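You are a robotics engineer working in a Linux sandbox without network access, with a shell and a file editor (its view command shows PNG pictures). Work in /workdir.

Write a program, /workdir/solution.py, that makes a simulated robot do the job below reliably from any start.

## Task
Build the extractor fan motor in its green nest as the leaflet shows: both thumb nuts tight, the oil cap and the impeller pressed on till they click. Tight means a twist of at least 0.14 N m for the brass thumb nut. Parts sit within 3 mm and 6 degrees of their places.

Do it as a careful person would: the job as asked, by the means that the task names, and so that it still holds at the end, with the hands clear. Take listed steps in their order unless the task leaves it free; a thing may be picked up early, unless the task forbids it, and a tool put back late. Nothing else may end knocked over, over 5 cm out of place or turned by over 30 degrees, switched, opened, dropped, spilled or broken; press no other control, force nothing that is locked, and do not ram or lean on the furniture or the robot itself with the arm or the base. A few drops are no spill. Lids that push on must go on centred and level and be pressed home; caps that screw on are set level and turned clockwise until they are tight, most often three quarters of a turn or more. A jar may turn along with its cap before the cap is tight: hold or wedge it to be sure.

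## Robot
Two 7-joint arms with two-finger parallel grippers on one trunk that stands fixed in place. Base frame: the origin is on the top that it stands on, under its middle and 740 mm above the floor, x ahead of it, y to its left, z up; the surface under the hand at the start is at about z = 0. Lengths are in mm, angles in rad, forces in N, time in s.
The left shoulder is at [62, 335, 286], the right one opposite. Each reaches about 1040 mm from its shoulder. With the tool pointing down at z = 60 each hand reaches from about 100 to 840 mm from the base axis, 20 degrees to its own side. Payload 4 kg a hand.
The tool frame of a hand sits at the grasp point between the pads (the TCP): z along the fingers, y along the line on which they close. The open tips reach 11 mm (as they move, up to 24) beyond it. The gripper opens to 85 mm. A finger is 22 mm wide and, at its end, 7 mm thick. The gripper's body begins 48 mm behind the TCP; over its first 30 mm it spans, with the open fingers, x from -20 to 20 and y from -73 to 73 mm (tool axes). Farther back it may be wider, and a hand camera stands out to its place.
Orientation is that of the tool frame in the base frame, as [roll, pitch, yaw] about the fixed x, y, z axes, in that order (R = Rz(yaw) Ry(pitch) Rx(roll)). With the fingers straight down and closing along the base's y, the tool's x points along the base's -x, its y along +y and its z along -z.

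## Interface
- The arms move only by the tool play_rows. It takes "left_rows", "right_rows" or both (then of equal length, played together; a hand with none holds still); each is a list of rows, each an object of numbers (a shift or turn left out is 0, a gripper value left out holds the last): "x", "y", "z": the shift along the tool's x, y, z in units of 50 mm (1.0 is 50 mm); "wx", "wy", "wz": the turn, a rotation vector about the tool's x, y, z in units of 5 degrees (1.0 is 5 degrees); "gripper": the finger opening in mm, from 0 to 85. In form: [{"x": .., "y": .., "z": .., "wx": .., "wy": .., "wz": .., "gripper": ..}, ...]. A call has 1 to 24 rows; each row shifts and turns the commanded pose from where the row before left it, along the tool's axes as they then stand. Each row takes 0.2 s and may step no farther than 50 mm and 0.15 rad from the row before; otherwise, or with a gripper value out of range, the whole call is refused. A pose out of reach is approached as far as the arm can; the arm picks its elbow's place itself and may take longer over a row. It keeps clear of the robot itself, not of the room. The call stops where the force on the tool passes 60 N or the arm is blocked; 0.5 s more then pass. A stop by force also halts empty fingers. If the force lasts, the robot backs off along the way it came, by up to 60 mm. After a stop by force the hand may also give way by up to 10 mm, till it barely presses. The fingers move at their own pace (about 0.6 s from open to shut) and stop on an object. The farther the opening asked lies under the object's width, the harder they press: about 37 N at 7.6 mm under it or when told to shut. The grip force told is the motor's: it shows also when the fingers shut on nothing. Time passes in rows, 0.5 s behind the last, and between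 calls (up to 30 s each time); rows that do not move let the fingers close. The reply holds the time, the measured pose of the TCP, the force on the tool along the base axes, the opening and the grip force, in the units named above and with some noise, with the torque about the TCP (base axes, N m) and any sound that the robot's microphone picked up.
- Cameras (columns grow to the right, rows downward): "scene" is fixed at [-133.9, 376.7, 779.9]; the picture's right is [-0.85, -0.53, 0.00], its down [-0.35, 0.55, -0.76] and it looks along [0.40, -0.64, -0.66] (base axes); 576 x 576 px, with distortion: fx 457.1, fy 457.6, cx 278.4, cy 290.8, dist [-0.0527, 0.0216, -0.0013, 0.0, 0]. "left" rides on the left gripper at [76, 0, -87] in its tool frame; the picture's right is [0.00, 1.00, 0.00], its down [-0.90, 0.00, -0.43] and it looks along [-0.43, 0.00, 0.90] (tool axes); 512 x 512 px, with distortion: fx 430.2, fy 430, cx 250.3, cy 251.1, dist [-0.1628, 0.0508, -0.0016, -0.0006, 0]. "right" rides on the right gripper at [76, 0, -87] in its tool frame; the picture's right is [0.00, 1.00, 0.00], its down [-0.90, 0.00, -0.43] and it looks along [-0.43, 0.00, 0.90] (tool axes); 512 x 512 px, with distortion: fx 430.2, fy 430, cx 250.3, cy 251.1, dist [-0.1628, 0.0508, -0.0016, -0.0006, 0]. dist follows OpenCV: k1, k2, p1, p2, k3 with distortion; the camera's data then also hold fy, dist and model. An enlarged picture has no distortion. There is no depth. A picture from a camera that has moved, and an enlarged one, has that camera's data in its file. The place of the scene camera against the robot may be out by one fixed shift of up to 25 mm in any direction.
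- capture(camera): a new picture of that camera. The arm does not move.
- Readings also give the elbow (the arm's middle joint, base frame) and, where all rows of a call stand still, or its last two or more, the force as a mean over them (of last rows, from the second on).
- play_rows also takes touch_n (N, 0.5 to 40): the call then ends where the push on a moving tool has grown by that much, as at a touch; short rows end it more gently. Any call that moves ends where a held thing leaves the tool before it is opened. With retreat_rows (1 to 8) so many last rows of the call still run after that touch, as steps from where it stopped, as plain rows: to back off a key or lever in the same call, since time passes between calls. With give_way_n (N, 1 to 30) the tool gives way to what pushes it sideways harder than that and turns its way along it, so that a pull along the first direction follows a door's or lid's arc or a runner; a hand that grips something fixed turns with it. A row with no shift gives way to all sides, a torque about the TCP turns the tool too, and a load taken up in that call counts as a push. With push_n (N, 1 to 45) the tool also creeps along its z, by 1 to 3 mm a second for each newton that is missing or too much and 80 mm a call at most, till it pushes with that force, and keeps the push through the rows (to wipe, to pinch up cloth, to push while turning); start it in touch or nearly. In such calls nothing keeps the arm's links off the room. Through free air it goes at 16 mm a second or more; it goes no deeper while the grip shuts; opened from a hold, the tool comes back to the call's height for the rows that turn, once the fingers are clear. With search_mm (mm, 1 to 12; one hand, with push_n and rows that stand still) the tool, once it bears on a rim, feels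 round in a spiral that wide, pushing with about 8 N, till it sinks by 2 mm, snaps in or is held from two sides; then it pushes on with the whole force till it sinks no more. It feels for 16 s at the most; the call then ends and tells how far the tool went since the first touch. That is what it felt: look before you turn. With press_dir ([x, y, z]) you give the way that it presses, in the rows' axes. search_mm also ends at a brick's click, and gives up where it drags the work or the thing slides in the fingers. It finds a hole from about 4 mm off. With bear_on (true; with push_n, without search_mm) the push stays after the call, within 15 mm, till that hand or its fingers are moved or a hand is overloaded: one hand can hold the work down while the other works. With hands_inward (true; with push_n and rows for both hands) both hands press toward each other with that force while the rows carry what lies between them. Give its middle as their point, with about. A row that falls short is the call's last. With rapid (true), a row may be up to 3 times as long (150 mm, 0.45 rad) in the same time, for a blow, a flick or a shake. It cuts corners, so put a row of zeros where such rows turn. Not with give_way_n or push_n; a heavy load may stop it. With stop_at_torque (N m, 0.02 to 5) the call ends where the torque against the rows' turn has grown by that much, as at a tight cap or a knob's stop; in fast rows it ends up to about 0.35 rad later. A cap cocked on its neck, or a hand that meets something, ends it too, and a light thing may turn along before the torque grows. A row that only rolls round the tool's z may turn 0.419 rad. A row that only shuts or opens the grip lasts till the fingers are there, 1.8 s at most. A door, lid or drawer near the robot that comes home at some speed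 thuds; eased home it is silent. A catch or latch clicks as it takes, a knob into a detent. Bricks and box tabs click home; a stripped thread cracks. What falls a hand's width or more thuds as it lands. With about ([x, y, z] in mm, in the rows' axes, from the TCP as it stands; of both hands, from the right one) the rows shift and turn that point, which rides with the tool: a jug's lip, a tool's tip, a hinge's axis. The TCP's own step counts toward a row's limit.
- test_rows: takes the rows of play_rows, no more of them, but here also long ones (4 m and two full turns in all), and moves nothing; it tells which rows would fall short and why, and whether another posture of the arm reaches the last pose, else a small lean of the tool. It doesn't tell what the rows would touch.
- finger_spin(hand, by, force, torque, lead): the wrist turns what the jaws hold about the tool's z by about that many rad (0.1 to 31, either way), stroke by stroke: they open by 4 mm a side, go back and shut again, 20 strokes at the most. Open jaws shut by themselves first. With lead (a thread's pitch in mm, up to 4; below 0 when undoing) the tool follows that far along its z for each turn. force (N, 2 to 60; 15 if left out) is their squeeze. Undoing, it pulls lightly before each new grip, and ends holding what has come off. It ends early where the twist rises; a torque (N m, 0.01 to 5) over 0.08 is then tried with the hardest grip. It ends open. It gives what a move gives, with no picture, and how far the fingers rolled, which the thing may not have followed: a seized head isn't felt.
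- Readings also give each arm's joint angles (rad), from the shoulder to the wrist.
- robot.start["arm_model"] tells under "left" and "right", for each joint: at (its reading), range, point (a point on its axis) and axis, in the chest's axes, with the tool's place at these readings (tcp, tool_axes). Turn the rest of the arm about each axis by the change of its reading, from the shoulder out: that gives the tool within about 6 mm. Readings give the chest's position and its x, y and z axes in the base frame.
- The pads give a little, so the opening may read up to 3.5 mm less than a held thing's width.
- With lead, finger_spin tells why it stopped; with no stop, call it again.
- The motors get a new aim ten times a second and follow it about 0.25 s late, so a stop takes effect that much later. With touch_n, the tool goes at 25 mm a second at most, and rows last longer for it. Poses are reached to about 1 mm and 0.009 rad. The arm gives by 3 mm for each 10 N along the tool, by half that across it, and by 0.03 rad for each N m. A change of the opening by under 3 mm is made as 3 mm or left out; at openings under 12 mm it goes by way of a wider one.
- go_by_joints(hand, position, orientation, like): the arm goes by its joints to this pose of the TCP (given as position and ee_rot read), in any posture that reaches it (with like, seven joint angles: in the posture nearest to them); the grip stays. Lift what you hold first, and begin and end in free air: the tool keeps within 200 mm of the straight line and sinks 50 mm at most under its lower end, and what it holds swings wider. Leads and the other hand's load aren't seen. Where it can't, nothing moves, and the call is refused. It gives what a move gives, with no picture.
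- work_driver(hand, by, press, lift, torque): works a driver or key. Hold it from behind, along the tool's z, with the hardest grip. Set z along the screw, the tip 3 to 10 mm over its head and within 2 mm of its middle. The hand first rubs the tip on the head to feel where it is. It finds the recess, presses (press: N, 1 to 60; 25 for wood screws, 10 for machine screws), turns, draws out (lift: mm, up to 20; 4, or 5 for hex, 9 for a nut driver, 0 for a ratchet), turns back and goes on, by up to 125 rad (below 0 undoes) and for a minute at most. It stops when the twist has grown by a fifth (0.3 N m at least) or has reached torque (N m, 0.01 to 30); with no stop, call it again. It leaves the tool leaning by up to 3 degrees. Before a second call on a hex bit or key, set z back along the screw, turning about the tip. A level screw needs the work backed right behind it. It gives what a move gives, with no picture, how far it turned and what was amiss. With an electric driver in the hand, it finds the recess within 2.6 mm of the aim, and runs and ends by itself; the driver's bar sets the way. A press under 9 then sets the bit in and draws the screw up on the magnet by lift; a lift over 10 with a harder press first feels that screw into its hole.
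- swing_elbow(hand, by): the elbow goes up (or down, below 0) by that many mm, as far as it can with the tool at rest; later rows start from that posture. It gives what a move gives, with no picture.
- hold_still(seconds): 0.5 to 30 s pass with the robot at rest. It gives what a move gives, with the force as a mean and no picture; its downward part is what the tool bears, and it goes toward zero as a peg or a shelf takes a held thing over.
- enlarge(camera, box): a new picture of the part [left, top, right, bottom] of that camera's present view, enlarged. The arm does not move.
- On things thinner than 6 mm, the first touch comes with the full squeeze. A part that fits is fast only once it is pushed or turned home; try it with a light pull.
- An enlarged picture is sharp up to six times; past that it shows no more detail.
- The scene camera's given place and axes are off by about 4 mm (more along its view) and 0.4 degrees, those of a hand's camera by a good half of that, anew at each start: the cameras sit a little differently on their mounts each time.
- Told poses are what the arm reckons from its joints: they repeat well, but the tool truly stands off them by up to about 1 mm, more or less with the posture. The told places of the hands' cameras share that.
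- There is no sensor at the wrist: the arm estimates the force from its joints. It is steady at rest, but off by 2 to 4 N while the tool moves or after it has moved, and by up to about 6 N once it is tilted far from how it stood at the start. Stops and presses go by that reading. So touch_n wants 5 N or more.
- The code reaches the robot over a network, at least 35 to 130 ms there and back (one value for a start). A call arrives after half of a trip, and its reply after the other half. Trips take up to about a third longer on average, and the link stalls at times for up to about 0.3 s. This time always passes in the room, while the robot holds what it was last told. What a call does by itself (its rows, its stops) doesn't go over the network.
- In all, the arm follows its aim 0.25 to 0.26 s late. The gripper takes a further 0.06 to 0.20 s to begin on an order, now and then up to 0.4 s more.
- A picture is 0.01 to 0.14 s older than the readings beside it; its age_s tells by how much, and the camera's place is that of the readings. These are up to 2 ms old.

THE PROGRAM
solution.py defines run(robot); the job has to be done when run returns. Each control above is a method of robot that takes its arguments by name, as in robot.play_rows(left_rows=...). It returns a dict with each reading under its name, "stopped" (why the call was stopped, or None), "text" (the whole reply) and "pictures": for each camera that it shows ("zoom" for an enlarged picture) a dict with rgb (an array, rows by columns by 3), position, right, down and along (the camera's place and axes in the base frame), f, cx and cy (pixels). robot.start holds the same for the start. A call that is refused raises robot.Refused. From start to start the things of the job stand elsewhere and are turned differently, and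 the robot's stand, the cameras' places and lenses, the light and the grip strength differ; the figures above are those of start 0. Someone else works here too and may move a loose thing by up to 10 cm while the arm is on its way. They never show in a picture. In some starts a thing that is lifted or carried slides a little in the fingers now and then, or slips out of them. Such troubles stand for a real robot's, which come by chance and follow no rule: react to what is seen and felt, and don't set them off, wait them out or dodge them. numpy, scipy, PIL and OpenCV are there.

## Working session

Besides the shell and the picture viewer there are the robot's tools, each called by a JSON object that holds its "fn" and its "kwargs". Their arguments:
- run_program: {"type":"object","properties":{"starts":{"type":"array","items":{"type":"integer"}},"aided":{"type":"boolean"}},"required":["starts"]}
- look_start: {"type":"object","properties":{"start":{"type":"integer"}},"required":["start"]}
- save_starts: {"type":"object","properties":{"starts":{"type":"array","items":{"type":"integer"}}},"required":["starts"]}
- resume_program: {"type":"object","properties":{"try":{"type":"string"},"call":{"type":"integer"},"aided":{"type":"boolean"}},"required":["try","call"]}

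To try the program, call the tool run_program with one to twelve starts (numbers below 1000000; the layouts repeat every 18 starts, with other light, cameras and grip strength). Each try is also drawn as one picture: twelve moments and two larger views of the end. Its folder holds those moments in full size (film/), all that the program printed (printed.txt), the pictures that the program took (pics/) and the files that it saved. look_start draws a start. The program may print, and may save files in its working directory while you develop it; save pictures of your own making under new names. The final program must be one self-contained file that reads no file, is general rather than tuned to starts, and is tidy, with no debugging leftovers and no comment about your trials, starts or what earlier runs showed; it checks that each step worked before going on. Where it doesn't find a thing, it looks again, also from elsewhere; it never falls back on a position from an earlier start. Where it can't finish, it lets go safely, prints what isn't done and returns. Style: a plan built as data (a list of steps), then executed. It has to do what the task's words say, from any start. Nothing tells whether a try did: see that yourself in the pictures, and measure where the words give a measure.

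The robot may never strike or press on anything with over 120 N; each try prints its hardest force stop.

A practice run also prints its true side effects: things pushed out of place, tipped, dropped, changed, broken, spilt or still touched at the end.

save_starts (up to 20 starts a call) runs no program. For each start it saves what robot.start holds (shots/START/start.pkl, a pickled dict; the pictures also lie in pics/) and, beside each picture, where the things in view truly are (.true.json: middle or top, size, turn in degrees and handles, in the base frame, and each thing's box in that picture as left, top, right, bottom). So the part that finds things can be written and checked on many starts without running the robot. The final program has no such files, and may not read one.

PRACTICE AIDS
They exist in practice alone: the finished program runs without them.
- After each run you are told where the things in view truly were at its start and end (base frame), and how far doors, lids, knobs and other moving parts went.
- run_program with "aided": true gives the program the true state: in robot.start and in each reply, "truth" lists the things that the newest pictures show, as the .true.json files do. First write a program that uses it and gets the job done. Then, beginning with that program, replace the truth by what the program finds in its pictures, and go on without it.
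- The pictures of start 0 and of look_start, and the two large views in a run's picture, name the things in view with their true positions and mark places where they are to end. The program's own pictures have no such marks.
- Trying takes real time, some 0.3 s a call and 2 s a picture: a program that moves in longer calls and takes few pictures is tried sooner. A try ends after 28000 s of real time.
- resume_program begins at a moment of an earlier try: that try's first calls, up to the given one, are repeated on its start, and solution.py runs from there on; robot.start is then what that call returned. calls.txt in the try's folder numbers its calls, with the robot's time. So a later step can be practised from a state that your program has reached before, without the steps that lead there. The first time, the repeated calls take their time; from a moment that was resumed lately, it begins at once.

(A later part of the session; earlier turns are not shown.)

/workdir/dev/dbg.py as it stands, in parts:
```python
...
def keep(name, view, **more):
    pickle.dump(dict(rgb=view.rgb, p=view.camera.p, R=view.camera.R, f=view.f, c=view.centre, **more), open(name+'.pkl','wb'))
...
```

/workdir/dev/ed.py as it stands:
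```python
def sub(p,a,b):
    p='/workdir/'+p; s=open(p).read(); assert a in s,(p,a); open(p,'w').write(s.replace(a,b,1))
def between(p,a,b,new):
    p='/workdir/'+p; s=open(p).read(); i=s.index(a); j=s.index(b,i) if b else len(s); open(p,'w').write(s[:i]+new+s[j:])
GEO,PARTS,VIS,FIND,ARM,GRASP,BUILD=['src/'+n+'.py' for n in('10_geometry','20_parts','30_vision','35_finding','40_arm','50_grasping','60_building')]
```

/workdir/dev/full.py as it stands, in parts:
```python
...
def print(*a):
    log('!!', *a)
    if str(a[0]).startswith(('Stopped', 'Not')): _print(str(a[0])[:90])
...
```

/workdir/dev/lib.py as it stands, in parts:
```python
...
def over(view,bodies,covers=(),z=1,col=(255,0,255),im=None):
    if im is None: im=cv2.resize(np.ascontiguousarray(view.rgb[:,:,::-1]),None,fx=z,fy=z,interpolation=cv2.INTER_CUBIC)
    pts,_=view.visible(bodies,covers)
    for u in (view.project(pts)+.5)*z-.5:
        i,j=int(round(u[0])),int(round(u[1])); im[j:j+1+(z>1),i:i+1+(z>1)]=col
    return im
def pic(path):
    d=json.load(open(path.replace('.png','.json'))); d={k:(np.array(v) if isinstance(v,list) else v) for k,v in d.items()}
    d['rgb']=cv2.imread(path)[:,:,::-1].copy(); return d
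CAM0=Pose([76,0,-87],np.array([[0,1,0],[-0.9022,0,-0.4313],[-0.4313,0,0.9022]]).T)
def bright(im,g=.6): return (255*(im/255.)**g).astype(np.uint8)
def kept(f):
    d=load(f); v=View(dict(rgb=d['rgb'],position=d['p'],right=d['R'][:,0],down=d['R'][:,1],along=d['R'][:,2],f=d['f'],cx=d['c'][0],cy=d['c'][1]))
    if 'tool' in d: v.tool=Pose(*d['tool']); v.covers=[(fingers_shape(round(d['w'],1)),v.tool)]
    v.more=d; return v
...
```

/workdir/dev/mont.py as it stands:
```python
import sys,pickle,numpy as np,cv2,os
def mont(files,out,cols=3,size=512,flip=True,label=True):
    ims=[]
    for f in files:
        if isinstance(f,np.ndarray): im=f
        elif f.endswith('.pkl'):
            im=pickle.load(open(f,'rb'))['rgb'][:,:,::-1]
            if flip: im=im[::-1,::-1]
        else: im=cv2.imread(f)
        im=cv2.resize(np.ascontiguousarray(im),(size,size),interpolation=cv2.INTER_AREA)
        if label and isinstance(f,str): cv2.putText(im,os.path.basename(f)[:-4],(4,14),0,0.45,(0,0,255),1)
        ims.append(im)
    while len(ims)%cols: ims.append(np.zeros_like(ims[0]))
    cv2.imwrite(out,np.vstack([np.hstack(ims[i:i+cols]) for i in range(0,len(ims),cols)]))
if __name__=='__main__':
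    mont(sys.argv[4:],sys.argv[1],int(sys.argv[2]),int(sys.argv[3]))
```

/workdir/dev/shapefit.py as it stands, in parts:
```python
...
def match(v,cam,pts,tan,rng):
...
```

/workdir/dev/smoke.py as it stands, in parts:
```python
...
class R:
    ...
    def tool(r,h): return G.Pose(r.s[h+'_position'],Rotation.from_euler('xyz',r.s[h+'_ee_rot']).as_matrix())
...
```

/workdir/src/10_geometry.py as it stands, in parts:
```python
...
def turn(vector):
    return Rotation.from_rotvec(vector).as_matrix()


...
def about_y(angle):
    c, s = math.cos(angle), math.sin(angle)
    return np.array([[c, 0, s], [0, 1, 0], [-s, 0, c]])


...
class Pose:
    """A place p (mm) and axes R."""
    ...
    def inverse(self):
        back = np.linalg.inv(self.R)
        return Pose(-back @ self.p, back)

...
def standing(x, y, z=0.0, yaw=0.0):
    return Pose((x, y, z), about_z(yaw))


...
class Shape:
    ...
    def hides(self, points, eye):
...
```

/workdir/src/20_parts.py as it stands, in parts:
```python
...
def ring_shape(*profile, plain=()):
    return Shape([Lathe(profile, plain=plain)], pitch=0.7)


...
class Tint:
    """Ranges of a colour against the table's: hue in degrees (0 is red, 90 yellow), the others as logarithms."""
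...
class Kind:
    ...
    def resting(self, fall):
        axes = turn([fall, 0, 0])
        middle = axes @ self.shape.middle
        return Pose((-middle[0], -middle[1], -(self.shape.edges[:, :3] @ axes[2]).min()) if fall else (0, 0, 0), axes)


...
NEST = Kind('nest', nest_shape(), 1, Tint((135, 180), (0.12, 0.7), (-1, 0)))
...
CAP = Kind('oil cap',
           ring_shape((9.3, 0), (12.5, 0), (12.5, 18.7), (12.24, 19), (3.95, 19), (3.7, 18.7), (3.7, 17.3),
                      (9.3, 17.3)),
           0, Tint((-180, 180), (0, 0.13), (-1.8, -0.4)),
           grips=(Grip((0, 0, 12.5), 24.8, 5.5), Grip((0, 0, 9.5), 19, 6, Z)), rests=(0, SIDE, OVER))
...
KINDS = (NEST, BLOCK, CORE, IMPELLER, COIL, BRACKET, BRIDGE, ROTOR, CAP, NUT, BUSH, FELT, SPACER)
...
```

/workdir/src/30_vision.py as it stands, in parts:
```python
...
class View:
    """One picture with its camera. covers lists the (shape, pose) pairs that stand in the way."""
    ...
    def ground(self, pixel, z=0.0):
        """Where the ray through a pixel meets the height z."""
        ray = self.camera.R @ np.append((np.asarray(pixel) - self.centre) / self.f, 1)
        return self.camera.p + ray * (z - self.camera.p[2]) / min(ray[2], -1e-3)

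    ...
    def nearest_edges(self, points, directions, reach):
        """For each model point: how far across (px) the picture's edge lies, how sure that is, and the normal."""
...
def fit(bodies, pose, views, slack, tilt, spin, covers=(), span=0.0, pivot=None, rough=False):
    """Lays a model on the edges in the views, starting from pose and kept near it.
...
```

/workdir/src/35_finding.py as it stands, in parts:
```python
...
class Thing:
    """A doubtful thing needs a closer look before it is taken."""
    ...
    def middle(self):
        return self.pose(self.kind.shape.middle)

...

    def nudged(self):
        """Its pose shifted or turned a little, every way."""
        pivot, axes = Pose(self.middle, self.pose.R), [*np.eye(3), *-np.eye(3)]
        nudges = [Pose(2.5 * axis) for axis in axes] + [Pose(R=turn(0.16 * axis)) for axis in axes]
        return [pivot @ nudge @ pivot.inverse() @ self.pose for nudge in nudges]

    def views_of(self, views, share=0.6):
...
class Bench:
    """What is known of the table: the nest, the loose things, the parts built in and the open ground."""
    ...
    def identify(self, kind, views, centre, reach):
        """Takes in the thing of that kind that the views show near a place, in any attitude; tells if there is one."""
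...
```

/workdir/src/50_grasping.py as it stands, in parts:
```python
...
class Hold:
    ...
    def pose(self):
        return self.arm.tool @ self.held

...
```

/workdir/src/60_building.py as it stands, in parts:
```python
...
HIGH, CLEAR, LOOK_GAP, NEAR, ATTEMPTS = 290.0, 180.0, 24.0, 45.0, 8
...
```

View /workdir/tmp/m.png

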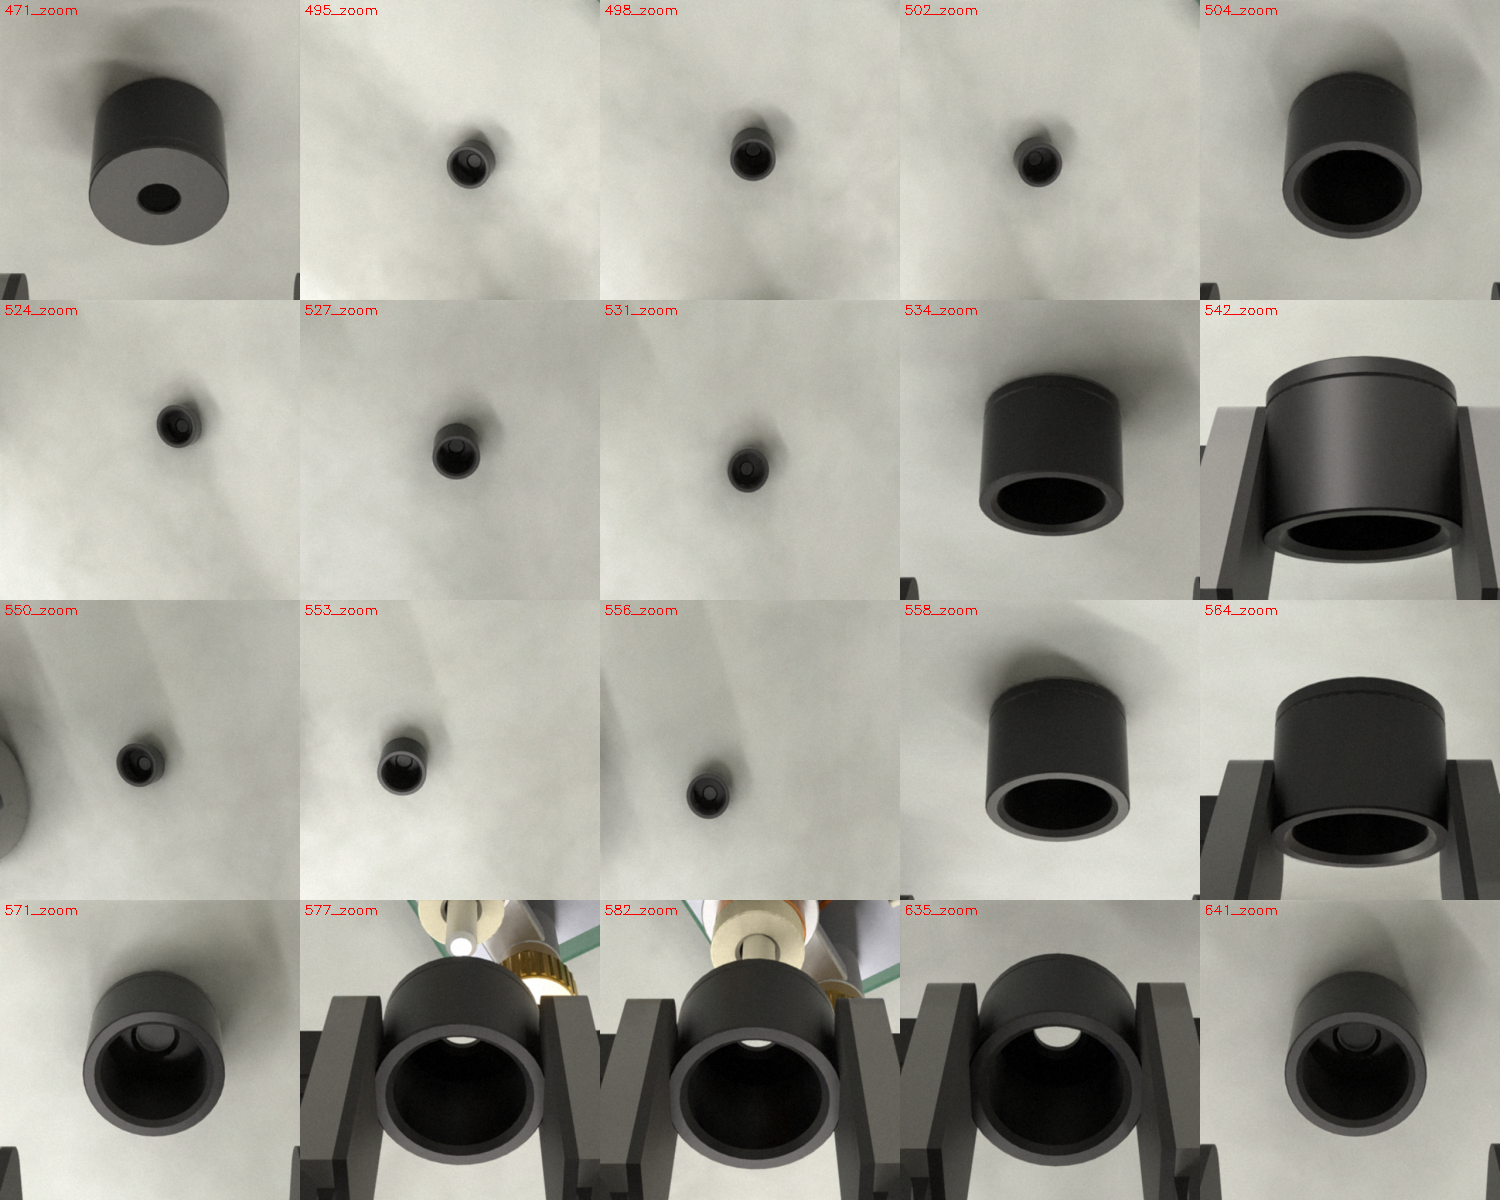

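```bash
cd /workdir/dev; cat > t50.py <<'EOF'
from lib import *
D='/workdir/runs/046_start1023/pics/'
def V(n): return View(pic(f'{D}{n}_zoom.png'))
for n in (504,534,542,558,564,571,577):
    v=V(n); tool=v.camera@CAM0.inverse(); print(n,'tool',tool.p,'z',tool.R[:,2],'lean',round(math.degrees(math.acos(-tool.R[2,2]))))
def flip(kind,pose):
    m=Pose(kind.shape.middle); return pose@m@Pose(R=about_y(math.pi))@m.inverse()
for ns in ((495,498,502),(524,527,531),(550,553,556)):
    vs=[V(n) for n in ns]; c=vs[1].ground(vs[1].size/2)
    B=Bench([]); B.nest=Thing(NEST,standing(325,-155,0,-math.pi/2)); B.open[:]=True
    r=B.identify(CAP,vs,c,NEAR); t=B.loose[0]
    print(ns,r,t.middle,round(math.degrees(t.pose.tilt)))
    for p in (t.pose,flip(CAP,t.pose)):
        s=fit(CAP.shape,p,vs,4.0,.2,.2); print('   ',round(math.degrees(s.pose.tilt)),round(s.score,3),s.points,round(s.evidence,1),s.pose(CAP.shape.middle))
for n in (471,504,534,558,571,641):
    v=V(n); c=v.ground(v.size/2)
    c=v.camera.p+(c-v.camera.p)*(v.camera.p[2]-9.5)/v.camera.p[2]
    for fall in (0,math.pi):
        p=standing(*c[:2])@CAP.resting(fall); s=fit(CAP.shape,p,[v],(4,4,1),.002,.1,span=8); s=fit(CAP.shape,s.pose,[v],(2,2,1.5),.15,.1)
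        print(n,round(math.degrees(s.pose.tilt)),round(s.score,3),s.points,round(s.evidence,1),s.pose(CAP.shape.middle))
EOF
OMP_NUM_THREADS=1 python3 t50.py; sed -n 90,281p ../src/10_geometry.py
```

```text
504 tool [ 182.01 -191.35   79.43] z [-0.14 -0.28 -0.95] lean 19
534 tool [192.92 -54.08  68.27] z [-0.19 -0.55 -0.81] lean 36
542 tool [178.66 -19.86  54.33] z [-0.82  0.   -0.57] lean 55
558 tool [154.08  -3.18  71.42] z [-0.45 -0.35 -0.82] lean 35
564 tool [161.64 -54.5   60.54] z [-0.15 -0.56 -0.82] lean 35
    share = (np.arange(n) + 0.5)[:, None] / n
    return np.hstack([a + share * (b - a), np.tile(unit(b - a), (n, 1))])


class Region:
    """A flat figure with a quick test for points well inside it."""

    def __init__(self, outline):
        self.outline = np.array(outline, float)
        self.grain = max(0.04, np.ptp(self.outline, axis=0).max() / 1500)
        self.origin = self.outline.min(0) - 3 * self.grain

    @cached_property
    def mask(self):
        corners = (self.outline - self.origin) / self.grain
        mask = np.zeros(corners.max(0).astype(int)[::-1] + 5, np.uint8)
        cv2.fillPoly(mask, [np.round(corners * 16).astype(np.int32)], 1, shift=4)
        return cv2.erode(mask, np.ones((5, 5), np.uint8)) > 0

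    def holds(self, a, b):
        i = np.clip((a - self.origin[0]) / self.grain + 0.5, 0, self.mask.shape[1] - 1)
        j = np.clip((b - self.origin[1]) / self.grain + 0.5, 0, self.mask.shape[0] - 1)
        return self.mask[j.astype(int), i.astype(int)]


class Lathe:
    """A turned solid, given by its (radius, height) profile; plain lists corners that show no edge."""

    def __init__(self, profile, x=0.0, y=0.0, plain=()):
        self.profile, self.centre, self.plain = np.array(profile, float), np.array([x, y, 0.0]), plain
        r, z = self.profile.T
        self.low = self.centre + [-r.max(), -r.max(), z.min()]
        self.high = self.centre + [r.max(), r.max(), z.max()]
        self.region = Region(np.where(self.profile[:, :1] == 0, self.profile - [1, 0], self.profile))

    def holds(self, points):
        d = points - self.centre
        return self.region.holds(np.hypot(d[:, 0], d[:, 1]), d[:, 2])

    def edges(self, pitch):
        found = []
        for k, (r, z) in enumerate(self.profile):
            if r > 0 and k not in self.plain:
                a = np.linspace(0, 2 * math.pi, max(8, round(2 * math.pi * r / pitch)), endpoint=False)
                c, s = np.cos(a), np.sin(a)
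                found.append(np.column_stack([r * c, r * s, z + 0 * a, -s, c, 0 * a]) + [*self.centre, 0, 0, 0])
        return found

    def outlines(self, eye, pitch):
        """The lines along which the round walls turn away from the eye."""
        found = []
        d = eye - self.centre
        for (r, z0), (r1, z1) in zip(self.profile, self.profile[1:]):
            if r > 0 and r == r1 and z1 > z0 and math.hypot(d[0], d[1]) > 1.2 * r:
                for side in (-1, 1):
                    a = math.atan2(d[1], d[0]) + side * math.acos(r / math.hypot(d[0], d[1]))
                    foot = self.centre + [r * math.cos(a), r * math.sin(a), 0]
                    found.append(line_samples(foot + UP * z0, foot + UP * z1, pitch))
        return found


class Roller:
    """A round bar along x, of which only the outline shows."""

    def __init__(self, half_length, y, z, radius):
        self.centre, self.radius = np.array([0.0, y, z]), radius
        self.low, self.high = (self.centre + side * np.array([half_length, radius, radius]) for side in (-1, 1))

    def holds(self, points):
        d = points - self.centre
        return (np.abs(d[:, 0]) < self.high[0]) & (np.hypot(d[:, 1], d[:, 2]) < self.radius - 0.08)

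    def edges(self, pitch):
        return []

    def outlines(self, eye, pitch):
        aside = self.radius * unit(np.cross(eye - self.centre, (1, 0, 0)))
        end, middles = self.high * (1, 0, 0), (self.centre + aside, self.centre - aside)
        return [line_samples(middle - end, middle + end, pitch) for middle in middles]


class Prism:
    """A flat outline drawn up from z0 to z1."""

    def __init__(self, outline, z0, z1, uprights=True):
        self.region, self.uprights = Region(outline), uprights
        self.low = np.append(self.region.outline.min(0), z0)
        self.high = np.append(self.region.outline.max(0), z1)

    def holds(self, points):
        between = (points[:, 2] > self.low[2] + 0.08) & (points[:, 2] < self.high[2] - 0.08)
        return between & self.region.holds(points[:, 0], points[:, 1])

    def edges(self, pitch):
        found, corners = [], self.region.outline
        for a, b in zip(corners, np.roll(corners, -1, 0)):
            found += [line_samples([*a, z], [*b, z], pitch) for z in (self.low[2], self.high[2])]
            if self.uprights:
                found.append(line_samples([*a, self.low[2]], [*a, self.high[2]], pitch))
        return found

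    def outlines(self, eye, pitch):
        return []


def box(x0, x1, y0, y1, z0, z1, uprights=True):
    return Prism([(x0, y0), (x1, y0), (x1, y1), (x0, y1)], z0, z1, uprights)


def mirrored(half):
    """A whole outline from its half at x > 0."""
    return list(half) + [(-x, y) for x, y in half[::-1]]


class Shape:
    """Solids less hollows. It knows which of its edges an eye can see.

    lines are further edges; cores are solids that hide things but show no edges; screens hide other things only.
    """

    def __init__(self, solids, hollows=(), lines=(), cores=(), screens=(), pitch=1.0):
        self.solids, self.hollows, self.lines, self.pitch = list(solids), list(hollows), lines, pitch
        self.bulk = self.solids + list(cores)
        ends = np.reshape(lines, (-1, 3))
        self.low = np.vstack([s.low for s in self.bulk] + [ends]).min(0)
        self.high = np.vstack([s.high for s in self.bulk] + [ends]).max(0)
        self.middle = (self.low + self.high) / 2
        self.cover = Shape(self.bulk + list(screens)) if screens else self

    def holds(self, points):
        inside = np.zeros(len(points), bool)
        for solid in self.bulk:
            inside |= solid.holds(points)
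        for hollow in self.hollows:
            inside &= ~hollow.holds(points)
        return inside

    @property
    def block(self):
        """Its bounds as (x0, x1, y0, y1, z0, z1)."""
        return np.column_stack([self.low, self.high]).ravel()

    @cached_property
    def edges(self):
        found = [e for s in self.solids + self.hollows for e in s.edges(self.pitch)]
        return np.vstack(found + [line_samples(a, b, self.pitch) for a, b in self.lines])

    @cached_property
    def lumps(self):
        """Point sets whose convex hulls make up the shape, roughly."""
        lumps = [np.vstack(edges)[:, :3] for solid in self.bulk if (edges := solid.edges(3.0))]
        return lumps + ([np.reshape(self.lines, (-1, 3))] if self.lines else [])

    @cached_property
    def cloud(self):
        """Points on the edges and through the inside, for keeping clear of the shape."""
        inner = [np.stack(np.meshgrid(*(np.linspace(a + 0.2, b - 0.2, 1 + math.ceil((b - a) / 6))
                                        for a, b in zip(s.low, s.high))), -1).reshape(-1, 3) for s in self.bulk]
        grid = np.vstack(inner)
        points = np.vstack([grid[self.holds(grid)], self.samples(np.array([1e3, 0, 0]))[:, :3]])
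        return points[np.unique(np.round(points / 1.8), axis=0, return_index=True)[1]]

    def samples(self, eye):
        """Rows of (point, direction) on the edges and outlines, hidden ones too."""
        return np.vstack([self.edges] + [e for s in self.solids for e in s.outlines(eye, self.pitch)])

    def showing(self, eye):
        """The samples that the shape itself does not hide."""
        samples = self.samples(eye)
        return samples[~self.hides(samples[:, :3], eye) & ~self.holds(samples[:, :3])]

    def hides(self, points, eye):
        rays = eye - points
        length = np.linalg.norm(rays, axis=1)
        rays = rays / length[:, None] + 1e-9
        hidden = np.zeros(len(points), bool)
        for solid in self.bulk:
            a, b = (solid.low - points) / rays, (solid.high - points) / rays
            enter = np.maximum(np.minimum(a, b).max(1), 0.3)
            leave = np.minimum(np.maximum(a, b).min(1), length)
            hit = np.flatnonzero((leave > enter) & ~hidden)
            if len(hit):
                steps = np.linspace(0.01, 0.98, 14) ** 1.5
                t = enter[hit, None] + steps * (leave - enter)[hit, None]
                probes = (points[hit, None] + t[..., None] * rays[hit, None]).reshape(-1, 3)
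                inside = solid.holds(probes)
                for hollow in self.hollows:
                    inside &= ~hollow.holds(probes)
                hidden[hit] = inside.reshape(len(hit), -1).any(1)
        return hidden

Traceback (most recent call last):
  File "/workdir/dev/t50.py", line 5, in <module>
    v=V(n); tool=v.camera@CAM0.inverse(); print(n,'tool',tool.p,'z',tool.R[:,2],'lean',round(math.degrees(math.acos(-tool.R[2,2]))))
                                                                                                          ~~~~~~~~~^^^^^^^^^^^^^^
ValueError: math domain error
```

```bash
cd /workdir/dev; sed -i 's/math.acos(-tool.R\[2,2\])/math.acos(min(1,-tool.R[2,2]))/' t50.py; OMP_NUM_THREADS=1 python3 t50.py; sed -n 1,118p ../src/30_vision.py
```

```text
504 tool [ 182.01 -191.35   79.43] z [-0.14 -0.28 -0.95] lean 19
534 tool [192.92 -54.08  68.27] z [-0.19 -0.55 -0.81] lean 36
542 tool [178.66 -19.86  54.33] z [-0.82  0.   -0.57] lean 55
558 tool [154.08  -3.18  71.42] z [-0.45 -0.35 -0.82] lean 35
564 tool [161.64 -54.5   60.54] z [-0.15 -0.56 -0.82] lean 35
571 tool [160.3  -59.54  80.1 ] z [-0. -0. -1.] lean 0
577 tool [ 325.95 -154.51  167.03] z [ 0.  0. -1.] lean 0
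(495, 498, 502) True [ 170.88 -205.46   11.5 ] 178
    178 0.667 1181 433.1 [ 170.82 -205.41   11.44]
    1 0.64 1279 434.9 [ 170.94 -205.42   12.06]
(524, 527, 531) True [176.88 -88.18  10.94] 179
    179 0.642 1196 408.7 [176.87 -88.18  10.94]
    0 0.63 1261 415.7 [176.98 -88.13  11.46]
(550, 553, 556) True [124.71 -25.03  10.74] 0
    0 0.626 1269 413.6 [124.67 -25.04  10.7 ]
    179 0.642 1186 405.9 [124.6  -25.1   10.24]
471 0 0.829 414 218.9 [ 212.04 -265.28   11.  ]
471 179 0.636 347 116.4 [ 211.96 -265.27   10.67]
504 0 0.691 416 162.7 [ 171.74 -204.74   10.86]
504 179 0.673 348 129.9 [ 171.69 -204.85   10.49]
534 0 0.622 371 119.4 [177.64 -87.14  10.25]
534 179 0.519 346 75.7 [176.98 -89.08   8.39]
558 1 0.674 375 140.1 [126.48 -22.32  10.59]
558 178 0.605 345 105.2 [125.07 -23.38   8.88]
571 1 0.655 426 151.1 [157.26 -59.23  11.19]
571 179 0.642 380 130.0 [157.22 -59.34  10.5 ]
641 1 0.648 427 148.4 [217.56 -58.55  11.16]
641 179 0.599 382 114.4 [217.2  -58.99   9.78]
# ---------------------------------------------------------------- seeing

class View:
    """One picture with its camera. covers lists the (shape, pose) pairs that stand in the way."""

    def __init__(self, picture, mount=Pose(), covers=()):
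        u, _, v = np.linalg.svd(np.column_stack([picture[k] for k in ('right', 'down', 'along')]))
        self.camera = Pose(picture['position'], u @ v) @ mount
        self.f, self.centre = picture['f'], np.array([picture['cx'], picture['cy']])
        self.rgb, self.covers = picture['rgb'], list(covers)
        self.size = np.array(self.rgb.shape[1::-1])

    @cached_property
    def light(self):
        return cv2.GaussianBlur(np.log(self.rgb.astype(np.float32) + 20), (0, 0), 0.8)

    @cached_property
    def sharp(self):
        """Where the picture has sharp edges, which shadows and grain have not."""
        detail = self.light - cv2.GaussianBlur(self.light, (0, 0), 2.5)
        lines = np.linalg.norm(cv2.GaussianBlur(edge_field(detail), (0, 0), 1.5), axis=2) > 0.2
        _, patches, sizes, _ = cv2.connectedComponentsWithStats(lines.astype(np.uint8))
        return cv2.dilate((lines & (sizes[patches, cv2.CC_STAT_AREA] > 30)).astype(np.uint8), disc(2))

    @cached_property
    def bare(self):
        """Where the picture may show the bare table."""
        off = self.light - np.median(self.light[::4, ::4][self.sharp[::4, ::4] == 0], axis=0)
        return (self.sharp == 0) & (np.ptp(off, axis=2) < 0.13) & (off[..., 1] > -0.7)

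    def project(self, points):
        local = (points - self.camera.p) @ self.camera.R
        return self.centre + self.f * local[..., :2] / np.maximum(local[..., 2:], 1)

    def shows(self, points, border=4):
        pixels = self.project(points)
        return ((pixels > border) & (pixels < self.size - 1 - border)).all(-1)

    def ground(self, pixel, z=0.0):
        """Where the ray through a pixel meets the height z."""
        ray = self.camera.R @ np.append((np.asarray(pixel) - self.centre) / self.f, 1)
        return self.camera.p + ray * (z - self.camera.p[2]) / min(ray[2], -1e-3)

    def pixel_size(self, point):
        return (point - self.camera.p) @ self.camera.R[:, 2] / self.f

    def visible(self, bodies, covers=()):
        """The edge points of some (shape, pose) pairs that the picture should show, and their directions."""
        points, directions = [], []
        for shape, pose in bodies:
            samples = shape.samples(pose.inverse()(self.camera.p))
            points.append(pose(samples[:, :3]))
            directions.append(samples[:, 3:] @ pose.R.T)
        points, directions = np.vstack(points), np.vstack(directions)
        keep = np.flatnonzero(self.shows(points))
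        for shape, pose in [*bodies, *((shape.cover, pose) for shape, pose in [*covers, *self.covers])]:
            local = pose.inverse()
            inside = local(points[keep])
            keep = keep[~shape.hides(inside, local(self.camera.p)) & ~shape.holds(inside)]
        return points[keep], directions[keep]

    def unexplained(self, bodies):
        """An image that is 0 along the edges of the bodies and 1 elsewhere."""
        image = np.ones(self.rgb.shape[:2], np.float32)
        for point in self.visible(bodies)[0] if bodies else ():
            pixel = np.round(self.project(point)).astype(int).tolist()
            cv2.circle(image, pixel, round(1.2 / self.pixel_size(point)), 0, -1)
        return image

    def silhouette(self, shape, pose):
        """A mask of the picture's part that the shape's solids take up."""
        mask = np.zeros(self.rgb.shape[:2], np.uint8)
        for points in shape.lumps:
            cv2.fillConvexPoly(mask, cv2.convexHull(np.round(self.project(pose(points))).astype(np.int32)), 1)
        return mask

    def colour(self, shape, pose):
        """A thing's colour against the bare table around it; None if it does not stand on bare table."""
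        inside, size = self.silhouette(shape, pose), self.pixel_size(pose.p)
        left, top, width, height = cv2.boundingRect(inside)
        rim = int(25 / size)
        near = np.s_[max(0, top - rim):top + height + rim, max(0, left - rim):left + width + rim]
        inside, light = inside[near], self.light[near]
        away = cv2.distanceTransform(1 - inside, cv2.DIST_L2, 3) * size
        own, ring = cv2.erode(inside, disc(1)) > 0, (away > 5) & (away < 25)
        around = ring & self.bare[near]
        if own.sum() < 10 or around.sum() <= 0.25 * ring.sum():
            return None
        return np.median(light[own], axis=0) - np.median(light[around], axis=0)

    def normals(self, points, directions):
        pixels = self.project(points)
        along = unit(self.project(points + 0.1 * directions) - pixels)
        return pixels, np.column_stack([-along[:, 1], along[:, 0]])

    def nearest_edges(self, points, directions, reach):
        """For each model point: how far across (px) the picture's edge lies, how sure that is, and the normal."""
        pixels, normals = self.normals(points, directions)
        along = normals[:, ::-1] * [1, -1]
        steps = np.arange(-int(2.5 * reach + 3), int(2.5 * reach + 3) + 1.0)
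        strips = []
        for k in (-2, 0, 2):
            grid = (pixels[:, None] + steps[:, None] * normals[:, None] + k * along[:, None]).astype(np.float32)
            strips.append(cv2.remap(self.light, grid, None, cv2.INTER_LINEAR, borderMode=cv2.BORDER_REPLICATE))
        profile = sum(strips) / 3
        slope = np.linalg.norm(profile[:, 2:] - profile[:, :-2], axis=2)
        lengthwise = np.linalg.norm(strips[2] - strips[0], axis=2)[:, 2:-2] / 2
        before, here, after = slope[:, :-2], slope[:, 1:-1], slope[:, 2:]
        peak = (here > before) & (here >= after)
        where = steps[2:-2] + peak * 0.5 * (before - after) / np.where(peak, before - 2 * here + after, 1)
        strength = here ** 2 / (here ** 2 + 0.06 ** 2 + (3 * lengthwise) ** 2)
        weight = peak * strength * np.exp(-where ** 2 / (2 * reach ** 2))
        total = weight.sum(1)
        return (weight * where).sum(1) / (total + 1e-9), weight.max(1), normals

    def lock(self, points, directions, span):
        """The shift in the picture (px, up to span mm) that best lays the model's edges on the picture's."""
        size = self.pixel_size(points.mean(0))
```

```bash
cd /workdir/dev; cat > t51.py <<'EOF'
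from lib import *
D='/workdir/runs/046_start1023/pics/'
def V(n): return View(pic(f'{D}{n}_zoom.png'))
views={n:V(n) for n in (504,534,558,571,641)}
def start(v,fall):
    c=v.ground(v.size/2); c=v.camera.p+(c-v.camera.p)*(v.camera.p[2]-9.5)/v.camera.p[2]
    return standing(*c[:2])@CAP.resting(fall)
poses={}
for n,v in views.items():
    s=fit(CAP.shape,start(v,0),[v],(4,4,1),.002,.1,span=8); s=fit(CAP.shape,s.pose,[v],(2,2,1.5),.002,.1)
    m=Pose(CAP.shape.middle); poses[n]=s.pose@m@Pose(R=about_y(math.pi))@m.inverse()
def ring(r,z):
    a=np.linspace(0,2*math.pi,100,endpoint=False); c,s=np.cos(a),np.sin(a)
    return np.column_stack([r*c,r*s,z+0*a]),np.column_stack([-s,c,0*a])
def sure(r,z):
    out=[]
    for n,v in views.items():
        p,d=ring(r,z); P=poses[n]; keep=~CAP.shape.hides(p*(1.002,1.002,1) if r>12 else p*(.9,.9,1),P.inverse()(v.camera.p))
        out.append(v.nearest_edges(P(p[keep]),d[keep]@P.R.T,1.0)[1].mean() if keep.sum()>5 else 0)
    return np.array(out)
for r in np.arange(9.0,12.8,.2): print('r',round(r,1),sure(r,0))
for z in np.arange(0.4,2.1,.3):
    for r in (9.1,9.3,9.5): print('z',round(z,1),r,sure(r,z))
for z in np.arange(15.5,19.3,.3): print('groove',round(z,1),sure(12.5,z))
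ims=[over(v,[(CAP.shape,poses[n])],z=1,im=bright(np.ascontiguousarray(v.rgb[:,:,::-1]),.5)) for n,v in views.items()]
mont(ims+[bright(V(542).rgb[:,:,::-1],.5)],'/workdir/tmp/m.png',3,512)
EOF
OMP_NUM_THREADS=1 python3 t51.py
```

```text
r 9.0 [0.2  0.12 0.14 0.3  0.3 ]
r 9.2 [0.2  0.12 0.13 0.19 0.22]
r 9.4 [0.14 0.11 0.11 0.17 0.15]
r 9.6 [0.14 0.1  0.07 0.18 0.2 ]
r 9.8 [0.15 0.07 0.06 0.17 0.16]
r 10.0 [0.17 0.12 0.17 0.17 0.1 ]
r 10.2 [0.23 0.32 0.45 0.09 0.08]
r 10.4 [0.57 0.61 0.76 0.74 0.79]
r 10.6 [0.55 0.59 0.5  0.45 0.44]
r 10.8 [0.08 0.21 0.09 0.03 0.02]
r 11.0 [0.04 0.07 0.03 0.03 0.06]
r 11.2 [0.07 0.06 0.03 0.05 0.07]
r 11.4 [0.06 0.06 0.04 0.07 0.07]
r 11.6 [0.05 0.06 0.04 0.06 0.07]
r 11.8 [0.04 0.1  0.06 0.05 0.05]
r 12.0 [0.19 0.32 0.3  0.12 0.14]
r 12.2 [0.75 0.7  0.83 0.64 0.66]
r 12.4 [0.54 0.55 0.64 0.58 0.6 ]
r 12.6 [0.23 0.18 0.21 0.36 0.34]
r 12.8 [0.13 0.13 0.12 0.1  0.08]
z 0.4 9.1 [0.32 0.12 0.13 0.36 0.37]
z 0.4 9.3 [0.2  0.13 0.13 0.3  0.28]
z 0.4 9.5 [0.12 0.23 0.24 0.23 0.23]
z 0.7 9.1 [0.38 0.52 0.49 0.17 0.22]
z 0.7 9.3 [0.4  0.33 0.38 0.5  0.48]
z 0.7 9.5 [0.38 0.27 0.3  0.36 0.34]
z 1.0 9.1 [0.09 0.29 0.28 0.06 0.07]
z 1.0 9.3 [0.6  0.66 0.71 0.43 0.45]
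z 1.0 9.5 [0.74 0.85 0.79 0.64 0.55]
z 1.3 9.1 [0.3  0.22 0.19 0.07 0.05]
z 1.3 9.3 [0.38 0.21 0.21 0.33 0.3 ]
z 1.3 9.5 [0.46 0.33 0.37 0.66 0.62]
z 1.6 9.1 [0.27 0.21 0.23 0.14 0.12]
z 1.6 9.3 [0.26 0.21 0.19 0.34 0.28]
z 1.6 9.5 [0.23 0.18 0.16 0.33 0.35]
z 1.9 9.1 [0.25 0.2  0.24 0.25 0.19]
z 1.9 9.3 [0.25 0.18 0.2  0.25 0.25]
z 1.9 9.5 [0.2  0.14 0.17 0.23 0.24]
groove 15.5 [0.2  0.22 0.21 0.24 0.19]
groove 15.8 [0.22 0.21 0.19 0.32 0.27]
groove 16.1 [0.28 0.19 0.25 0.42 0.34]
groove 16.4 [0.34 0.46 0.37 0.38 0.31]
groove 16.7 [0.25 0.2  0.25 0.28 0.25]
groove 17.0 [0.39 0.49 0.44 0.38 0.3 ]
groove 17.3 [0.36 0.26 0.33 0.42 0.41]
groove 17.6 [0.33 0.23 0.25 0.38 0.39]
groove 17.9 [0.3  0.24 0.22 0.33 0.35]
groove 18.2 [0.26 0.19 0.19 0.35 0.34]
groove 18.5 [0.33 0.16 0.16 0.52 0.49]
groove 18.8 [0.73 0.57 0.61 0.73 0.68]
groove 19.1 [0.63 0.43 0.45 0.65 0.64]
```

View /workdir/tmp/m.png

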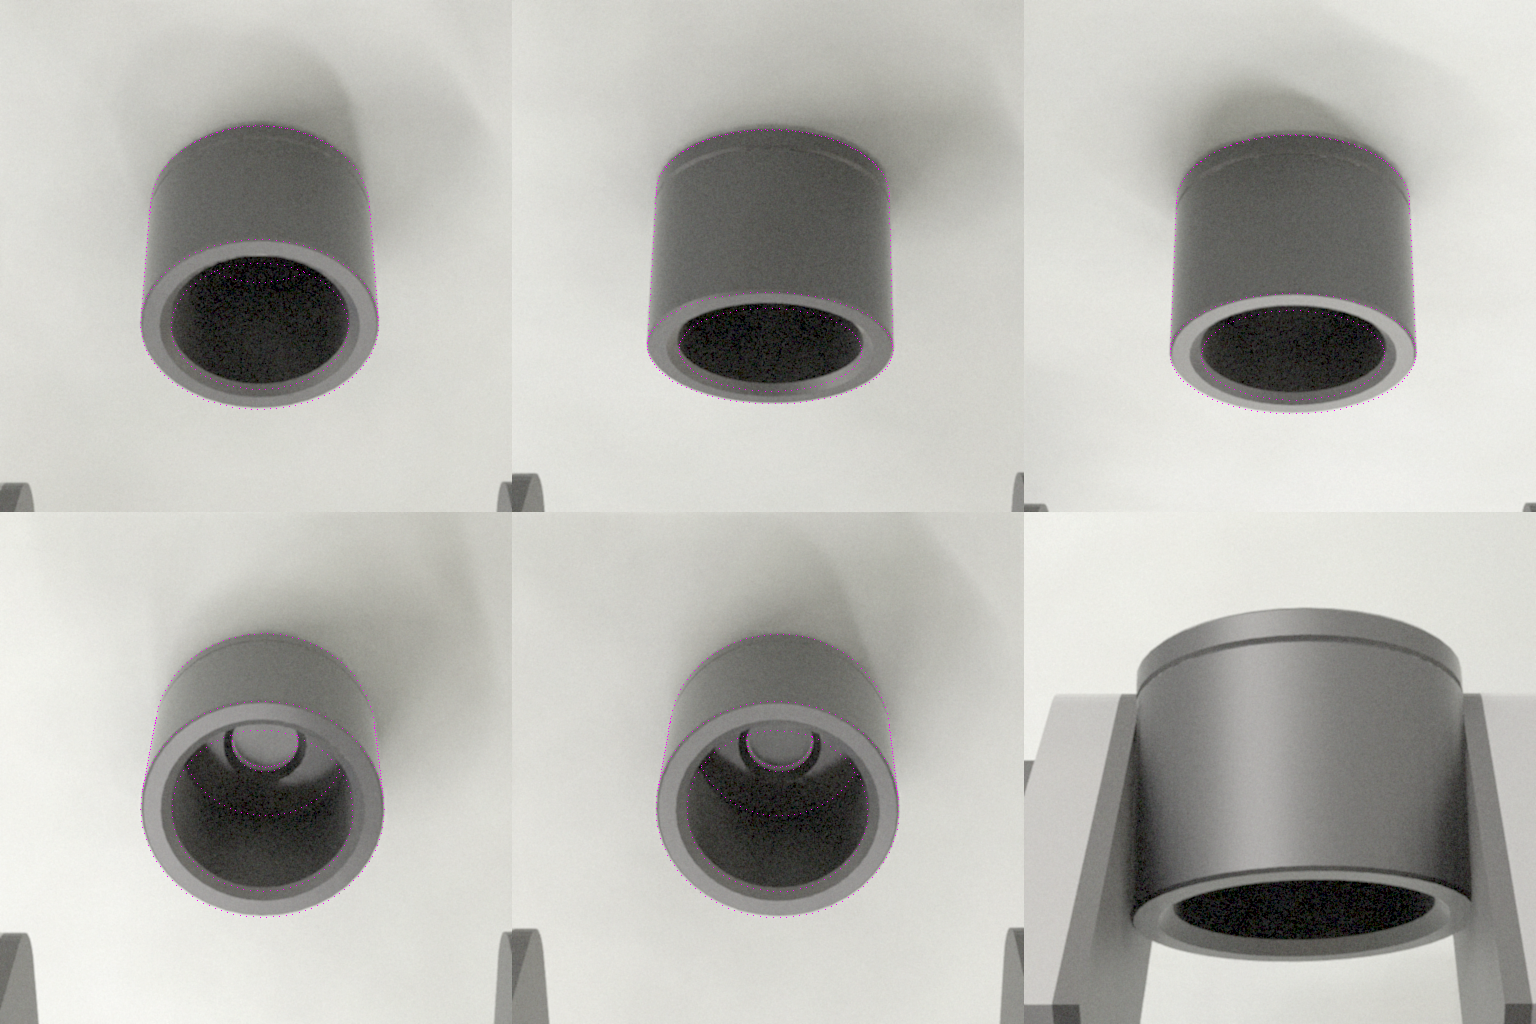

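```bash
cd /workdir/dev; cat > x.py <<'EOF'
from ed import *
between(PARTS, "           ring_shape((9.3, 0), (12.5, 0)", "           0, Tint((-180, 180), (0, 0.13), (-1.8, -0.4)),", '''           ring_shape((10.47, 0), (12.25, 0), (12.5, 0.2), (12.5, 18.7), (12.24, 19), (3.95, 19), (3.7, 18.7),
                      (3.7, 17.6), (4.8, 16.6), (9.45, 16.6), (9.45, 1.05), plain=(7, 9)),
''')
sub(FIND, '''    def nudged(self):
        """Its pose shifted or turned a little, every way."""
        pivot, axes = Pose(self.middle, self.pose.R), [*np.eye(3), *-np.eye(3)]
        nudges = [Pose(2.5 * axis) for axis in axes] + [Pose(R=turn(0.16 * axis)) for axis in axes]
        return [pivot @ nudge @ pivot.inverse() @ self.pose for nudge in nudges]
''', '''    def moved(self, move):
        """Its pose after a move about its own middle."""
        pivot = Pose(self.middle, self.pose.R)
        return pivot @ move @ pivot.inverse() @ self.pose

    @property
    def upended(self):
        return self.moved(Pose(R=about_y(math.pi)))

    def nudged(self):
        """Its pose shifted or turned a little, every way, and end for end."""
        axes = [*np.eye(3), *-np.eye(3)]
        nudges = [Pose(2.5 * axis) for axis in axes] + [Pose(R=turn(0.16 * axis)) for axis in axes]
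        return [*map(self.moved, nudges), self.upended]
''')
EOF
python3 x.py; OMP_NUM_THREADS=1 python3 t50.py | tail -21
cat > t52.py <<'EOF'
from lib import *
import re
from multiprocessing import Pool
K={k.name:k for k in KINDS}
jobs=[]
for d in sorted(glob.glob('/workdir/runs/0[34]*_start*')):
    if not os.path.exists(d+'/log.txt') or int(d.split('/')[-1][:3])<34: continue
    prev=None
    for line in open(d+'/log.txt'):
        m=re.match(r'  fit(\d+) see_closely (.*) score (\S+)',line)
        if m and prev==m[2] and float(m[3])>.35: jobs.append((f'{d}/fit{m[1]}.pkl',m[2],float(m[3])))
        prev=m[2] if m and prev!=m[2] else None
def job(j):
    f,name,sc=j; v=kept(f); k=K[name]; p=Pose(*v.more['end']); cov=[(K[n].shape,Pose(a,b)) for n,a,b in v.more['covers'] if n]
    a=fit(k.shape,p,[v],(2,2,1.5),.15,.1,cov); b=fit(k.shape,Thing(k,a.pose).upended,[v],(2,2,1.5),.15,.1,cov)
    return name,f[14:],round(math.degrees(p.tilt)),sc,a.score,b.score,a.evidence,b.evidence,a.pose.p-p.p
R=Pool(8).map(job,[j for j in jobs if not K[j[1]].two_ended])
for name in K:
    r=[x for x in R if x[0]==name]
    if not r: continue
    r.sort(key=lambda x:-x[7]/max(x[6],1))
    print(name,len(r),'score old/new',np.mean([x[3] for x in r]).round(2),np.mean([x[4] for x in r]).round(2),'shift',np.mean([x[8] for x in r],0))
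    for x in r[:3]: print('    ',x[1:3],np.round(x[4:8],2))
EOF
OMP_NUM_THREADS=1 python3 t52.py
```

```text
(495, 498, 502) True [ 170.9  -205.44   11.75] 179
    179 0.736 1709 745.6 [ 170.87 -205.39   11.77]
    0 0.664 1210 441.0 [ 170.94 -205.41   12.05]
(524, 527, 531) True [176.95 -88.09  11.34] 180
    179 0.709 1712 700.4 [176.92 -88.14  11.24]
    0 0.644 1197 412.3 [177.01 -88.11  11.47]
(550, 553, 556) True [124.63 -25.08  10.48] 179
    179 0.712 1707 703.6 [124.63 -25.07  10.48]
    0 0.645 1201 414.7 [124.68 -25.02  10.66]
471 0 0.836 420 225.0 [ 212.46 -265.28   11.36]
471 180 0.579 539 150.5 [ 212.5  -265.28   11.34]
504 0 0.709 418 170.9 [ 171.96 -204.38   11.24]
504 180 0.806 539 272.9 [ 172.01 -204.27   11.34]
534 0 0.669 407 150.0 [177.86 -86.55  10.53]
534 180 0.766 522 243.1 [177.94 -86.32  10.66]
558 0 0.687 406 157.1 [126.88 -22.01  10.84]
558 180 0.802 525 263.5 [127.1  -21.84  10.99]
571 0 0.669 408 150.5 [157.29 -59.13  11.34]
571 180 0.748 561 251.4 [157.32 -59.12  11.28]
641 0 0.662 408 147.7 [217.63 -58.46  11.32]
641 180 0.759 562 258.2 [217.63 -58.47  11.21]
impeller 56 score old/new 0.72 0.72 shift [ 0.  0. -0.]
     ('034_start105/fit486.pkl', 0) [  0.72   0.12 249.19 -96.66]
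     ('044_start411/fit213.pkl', 0) [   0.74    0.11  258.78 -100.8 ]
     ('044_start415/fit177.pkl', 0) [   0.76    0.1   272.31 -106.62]
studded bracket 67 score old/new 0.68 0.68 shift [-0. -0.  0.]
     ('037_start110/fit002.pkl', 0) [  0.63   0.4  243.25  18.07]
     ('040_start200/fit002.pkl', 0) [  0.63   0.38 240.94  14.85]
     ('041_start308/fit002.pkl', 0) [  0.66   0.36 266.58  10.78]
bridge bracket 60 score old/new 0.68 0.68 shift [ 0.01 -0.    0.01]
     ('041_start301/fit112.pkl', 0) [  0.64   0.37 189.99  37.1 ]
     ('037_start111/fit118.pkl', 0) [  0.65   0.37 195.78  36.45]
     ('034_start104/fit112.pkl', 0) [  0.64   0.37 193.09  35.16]
rotor 60 score old/new 0.74 0.74 shift [0. 0. 0.]
     ('044_start415/fit067.pkl', 0) [  0.78   0.16 217.73 -59.78]
     ('037_start116/fit090.pkl', 0) [  0.78   0.16 216.09 -59.48]
     ('044_start409/fit087.pkl', 0) [  0.8    0.14 223.63 -64.81]
oil cap 85 score old/new 0.77 0.8 shift [ 0.22 -0.06  0.21]
     ('044_start409/fit184.pkl', 0) [  0.77   0.58 189.35 148.46]
     ('044_start401/fit236.pkl', 0) [  0.78   0.58 195.47 146.4 ]
     ('034_start113/fit341.pkl', 0) [  0.8    0.59 202.99 150.85]
thumb nut 170 score old/new 0.71 0.71 shift [-0.02  0.01 -0.02]
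     ('037_start123/fit127.pkl', 62) [ 0.6   0.31 81.08  1.94]
     ('037_start108/fit128.pkl', 0) [  0.68   0.27 117.14  -8.39]
     ('034_start100/fit153.pkl', 0) [  0.73   0.25 131.16 -15.37]
bronze bush 140 score old/new 0.81 0.81 shift [ 0. -0. -0.]
     ('040_start136/fit112.pkl', 0) [  0.82   0.25 158.9  -16.35]
     ('044_start409/fit011.pkl', 0) [  0.84   0.24 164.99 -18.8 ]
     ('034_start104/fit011.pkl', 0) [  0.86   0.24 168.23 -19.35]
```

```bash
cd /workdir; cat runs/046_start1014/printed.txt | cut -c1-100; awk '$1>=385 && $1<=560 {printf "%s:%s:%s ", $1, $2, substr($4,1,6)}' runs/046_start1014/calls.txt; ls runs/046_start1014/film
```

```text
lower bush: the left arm was stopped: stopped in row 6 (left hand): the held thing left the tool; th
upper bush: the right arm fell short of its aim
upper bush: the right arm fell short of its aim
upper bush: the right arm fell short of its aim
upper bush: the right arm fell short of its aim
upper bush: the right arm fell short of its aim
upper bush: the right arm was stopped: stopped in row 5 (right hand): the held thing left the tool; 
upper bush: the right arm fell short of its aim
The motor is built.
385:669.9:swing_ 386:671.9:go_by_ 387:673.0:play_r 388:673.1:enlarg 389:675.2:go_by_ 390:676.2:play_r 391:676.3:enlarg 392:678.0:go_by_ 393:679.0:play_r 394:679.1:enlarg 395:689.8:play_r 396:689.9:enlarg 397:690.8:play_r 398:692.9:play_r 399:694.6:play_r 400:696.2:play_r 401:701.8:play_r 402:702.6:play_r 403:703.7:hold_s 404:705.3:play_r 405:705.3:enlarg 406:706.9:play_r 407:707.7:play_r 408:708.7:hold_s 409:710.3:play_r 410:710.4:enlarg 411:711.9:play_r 412:712.7:play_r 413:713.8:hold_s 414:715.3:play_r 415:715.4:enlarg 416:716.6:play_r 417:717.6:hold_s 418:719.2:play_r 419:719.3:enlarg 420:720.5:play_r 421:721.2:play_r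 422:722.3:hold_s 423:723.6:play_r 424:724.7:hold_s 425:725.9:play_r 426:727.5:play_r 427:732.7:play_r 428:733.6:swing_ 429:736.3:go_by_ 430:737.3:play_r 431:741.3:go_by_ 432:742.2:play_r 433:742.3:enlarg 434:742.4:enlarg 435:744.0:go_by_ 436:744.9:play_r 437:745.0:enlarg 438:745.1:enlarg 439:748.3:go_by_ 440:749.6:play_r 441:749.7:enlarg 442:752.2:go_by_ 443:753.2:play_r 444:753.3:enlarg 445:755.0:go_by_ 446:756.0:play_r 447:756.1:enlarg 448:772.1:play_r 449:772.2:enlarg 450:773.1:play_r 451:776.0:play_r 452:777.2:play_r 453:778.8:play_r 454:786.8:play_r 455:787.6:play_r 456:788.4:play_r 457:789.5:hold_s 458:791.0:play_r 459:791.1:enlarg 460:797.9:play_r 461:799.5:swing_ 462:799.6:enlarg 463:801.2:play_r 464:802.5:play_r 465:803.5:play_r 466:805.3:play_r 467:810.7:play_r 468:811.5:play_r 469:812.3:swing_ 470:815.9:go_by_ 471:816.9:play_r 472:820.4:go_by_ 473:821.7:play_r 474:821.8:enlarg 475:824.3:go_by_ 476:825.5:play_r 477:825.6:enlarg 478:828.1:go_by_ 479:829.1:play_r 480:829.1:enlarg 481:840.2:play_r 482:840.2:enlarg 483:841.1:play_r 484:843.5:play_r 485:844.5:play_r 486:846.0:play_r 487:851.2:play_r 488:853.4:swing_ 489:853.5:enlarg 490:854.7:play_r 491:856.0:play_r 492:857.5:play_r 493:859.3:play_r 494:864.5:play_r 495:865.4:go_by_ 496:866.7:play_r 497:866.8:enlarg 498:868.5:go_by_ 499:869.7:play_r 500:869.8:enlarg 501:871.4:go_by_ 502:872.4:play_r 503:872.5:enlarg 504:879.0:play_r 505:879.0:enlarg 506:879.9:play_r 507:882.1:play_r 508:883.0:play_r 509:884.6:play_r 510:889.4:play_r 511:889.4:enlarg 512:889.5:enlarg 513:889.8:enlarg 514:890.0:enlarg 515:891.4:play_r 516:891.5:enlarg 517:891.6:enlarg 518:891.9:enlarg 519:892.8:play_r 520:893.6:play_r 521:894.4:play_r 522:899.4:play_r 523:900.5:play_r 524:902.3:play_r 525:902.4:enlarg 526:902.7:enlarg 527:902.9:enlarg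 528:906.1:play_r 529:906.1:enlarg 530:907.0:play_r 531:909.2:play_r 532:910.2:play_r 533:911.8:play_r 534:915.5:play_r 535:915.6:enlarg 536:915.7:enlarg 537:916.0:enlarg 538:916.2:enlarg 539:917.6:play_r 540:917.7:enlarg 541:917.9:enlarg 542:918.1:enlarg 543:919.1:play_r 544:919.8:play_r 545:920.6:play_r 546:924.1:play_r 547:925.0:play_r 548:926.8:play_r 549:926.9:enlarg 550:927.2:enlarg 551:927.4:enlarg 552:930.8:play_r 553:931.5:play_r 554:931.6:enlarg 555:932.5:play_r 556:934.9:play_r 557:936.6:play_r 558:938.1:play_r 559:942.9:play_r 560:943.0:enlarg 00_0s.png
01_49s.png
02_84s.png
03_128s.png
04_174s.png
05_243s.png
06_301s.png
07_422s.png
08_538s.png
09_752s.png
10_885s.png
11_1029s.png
```

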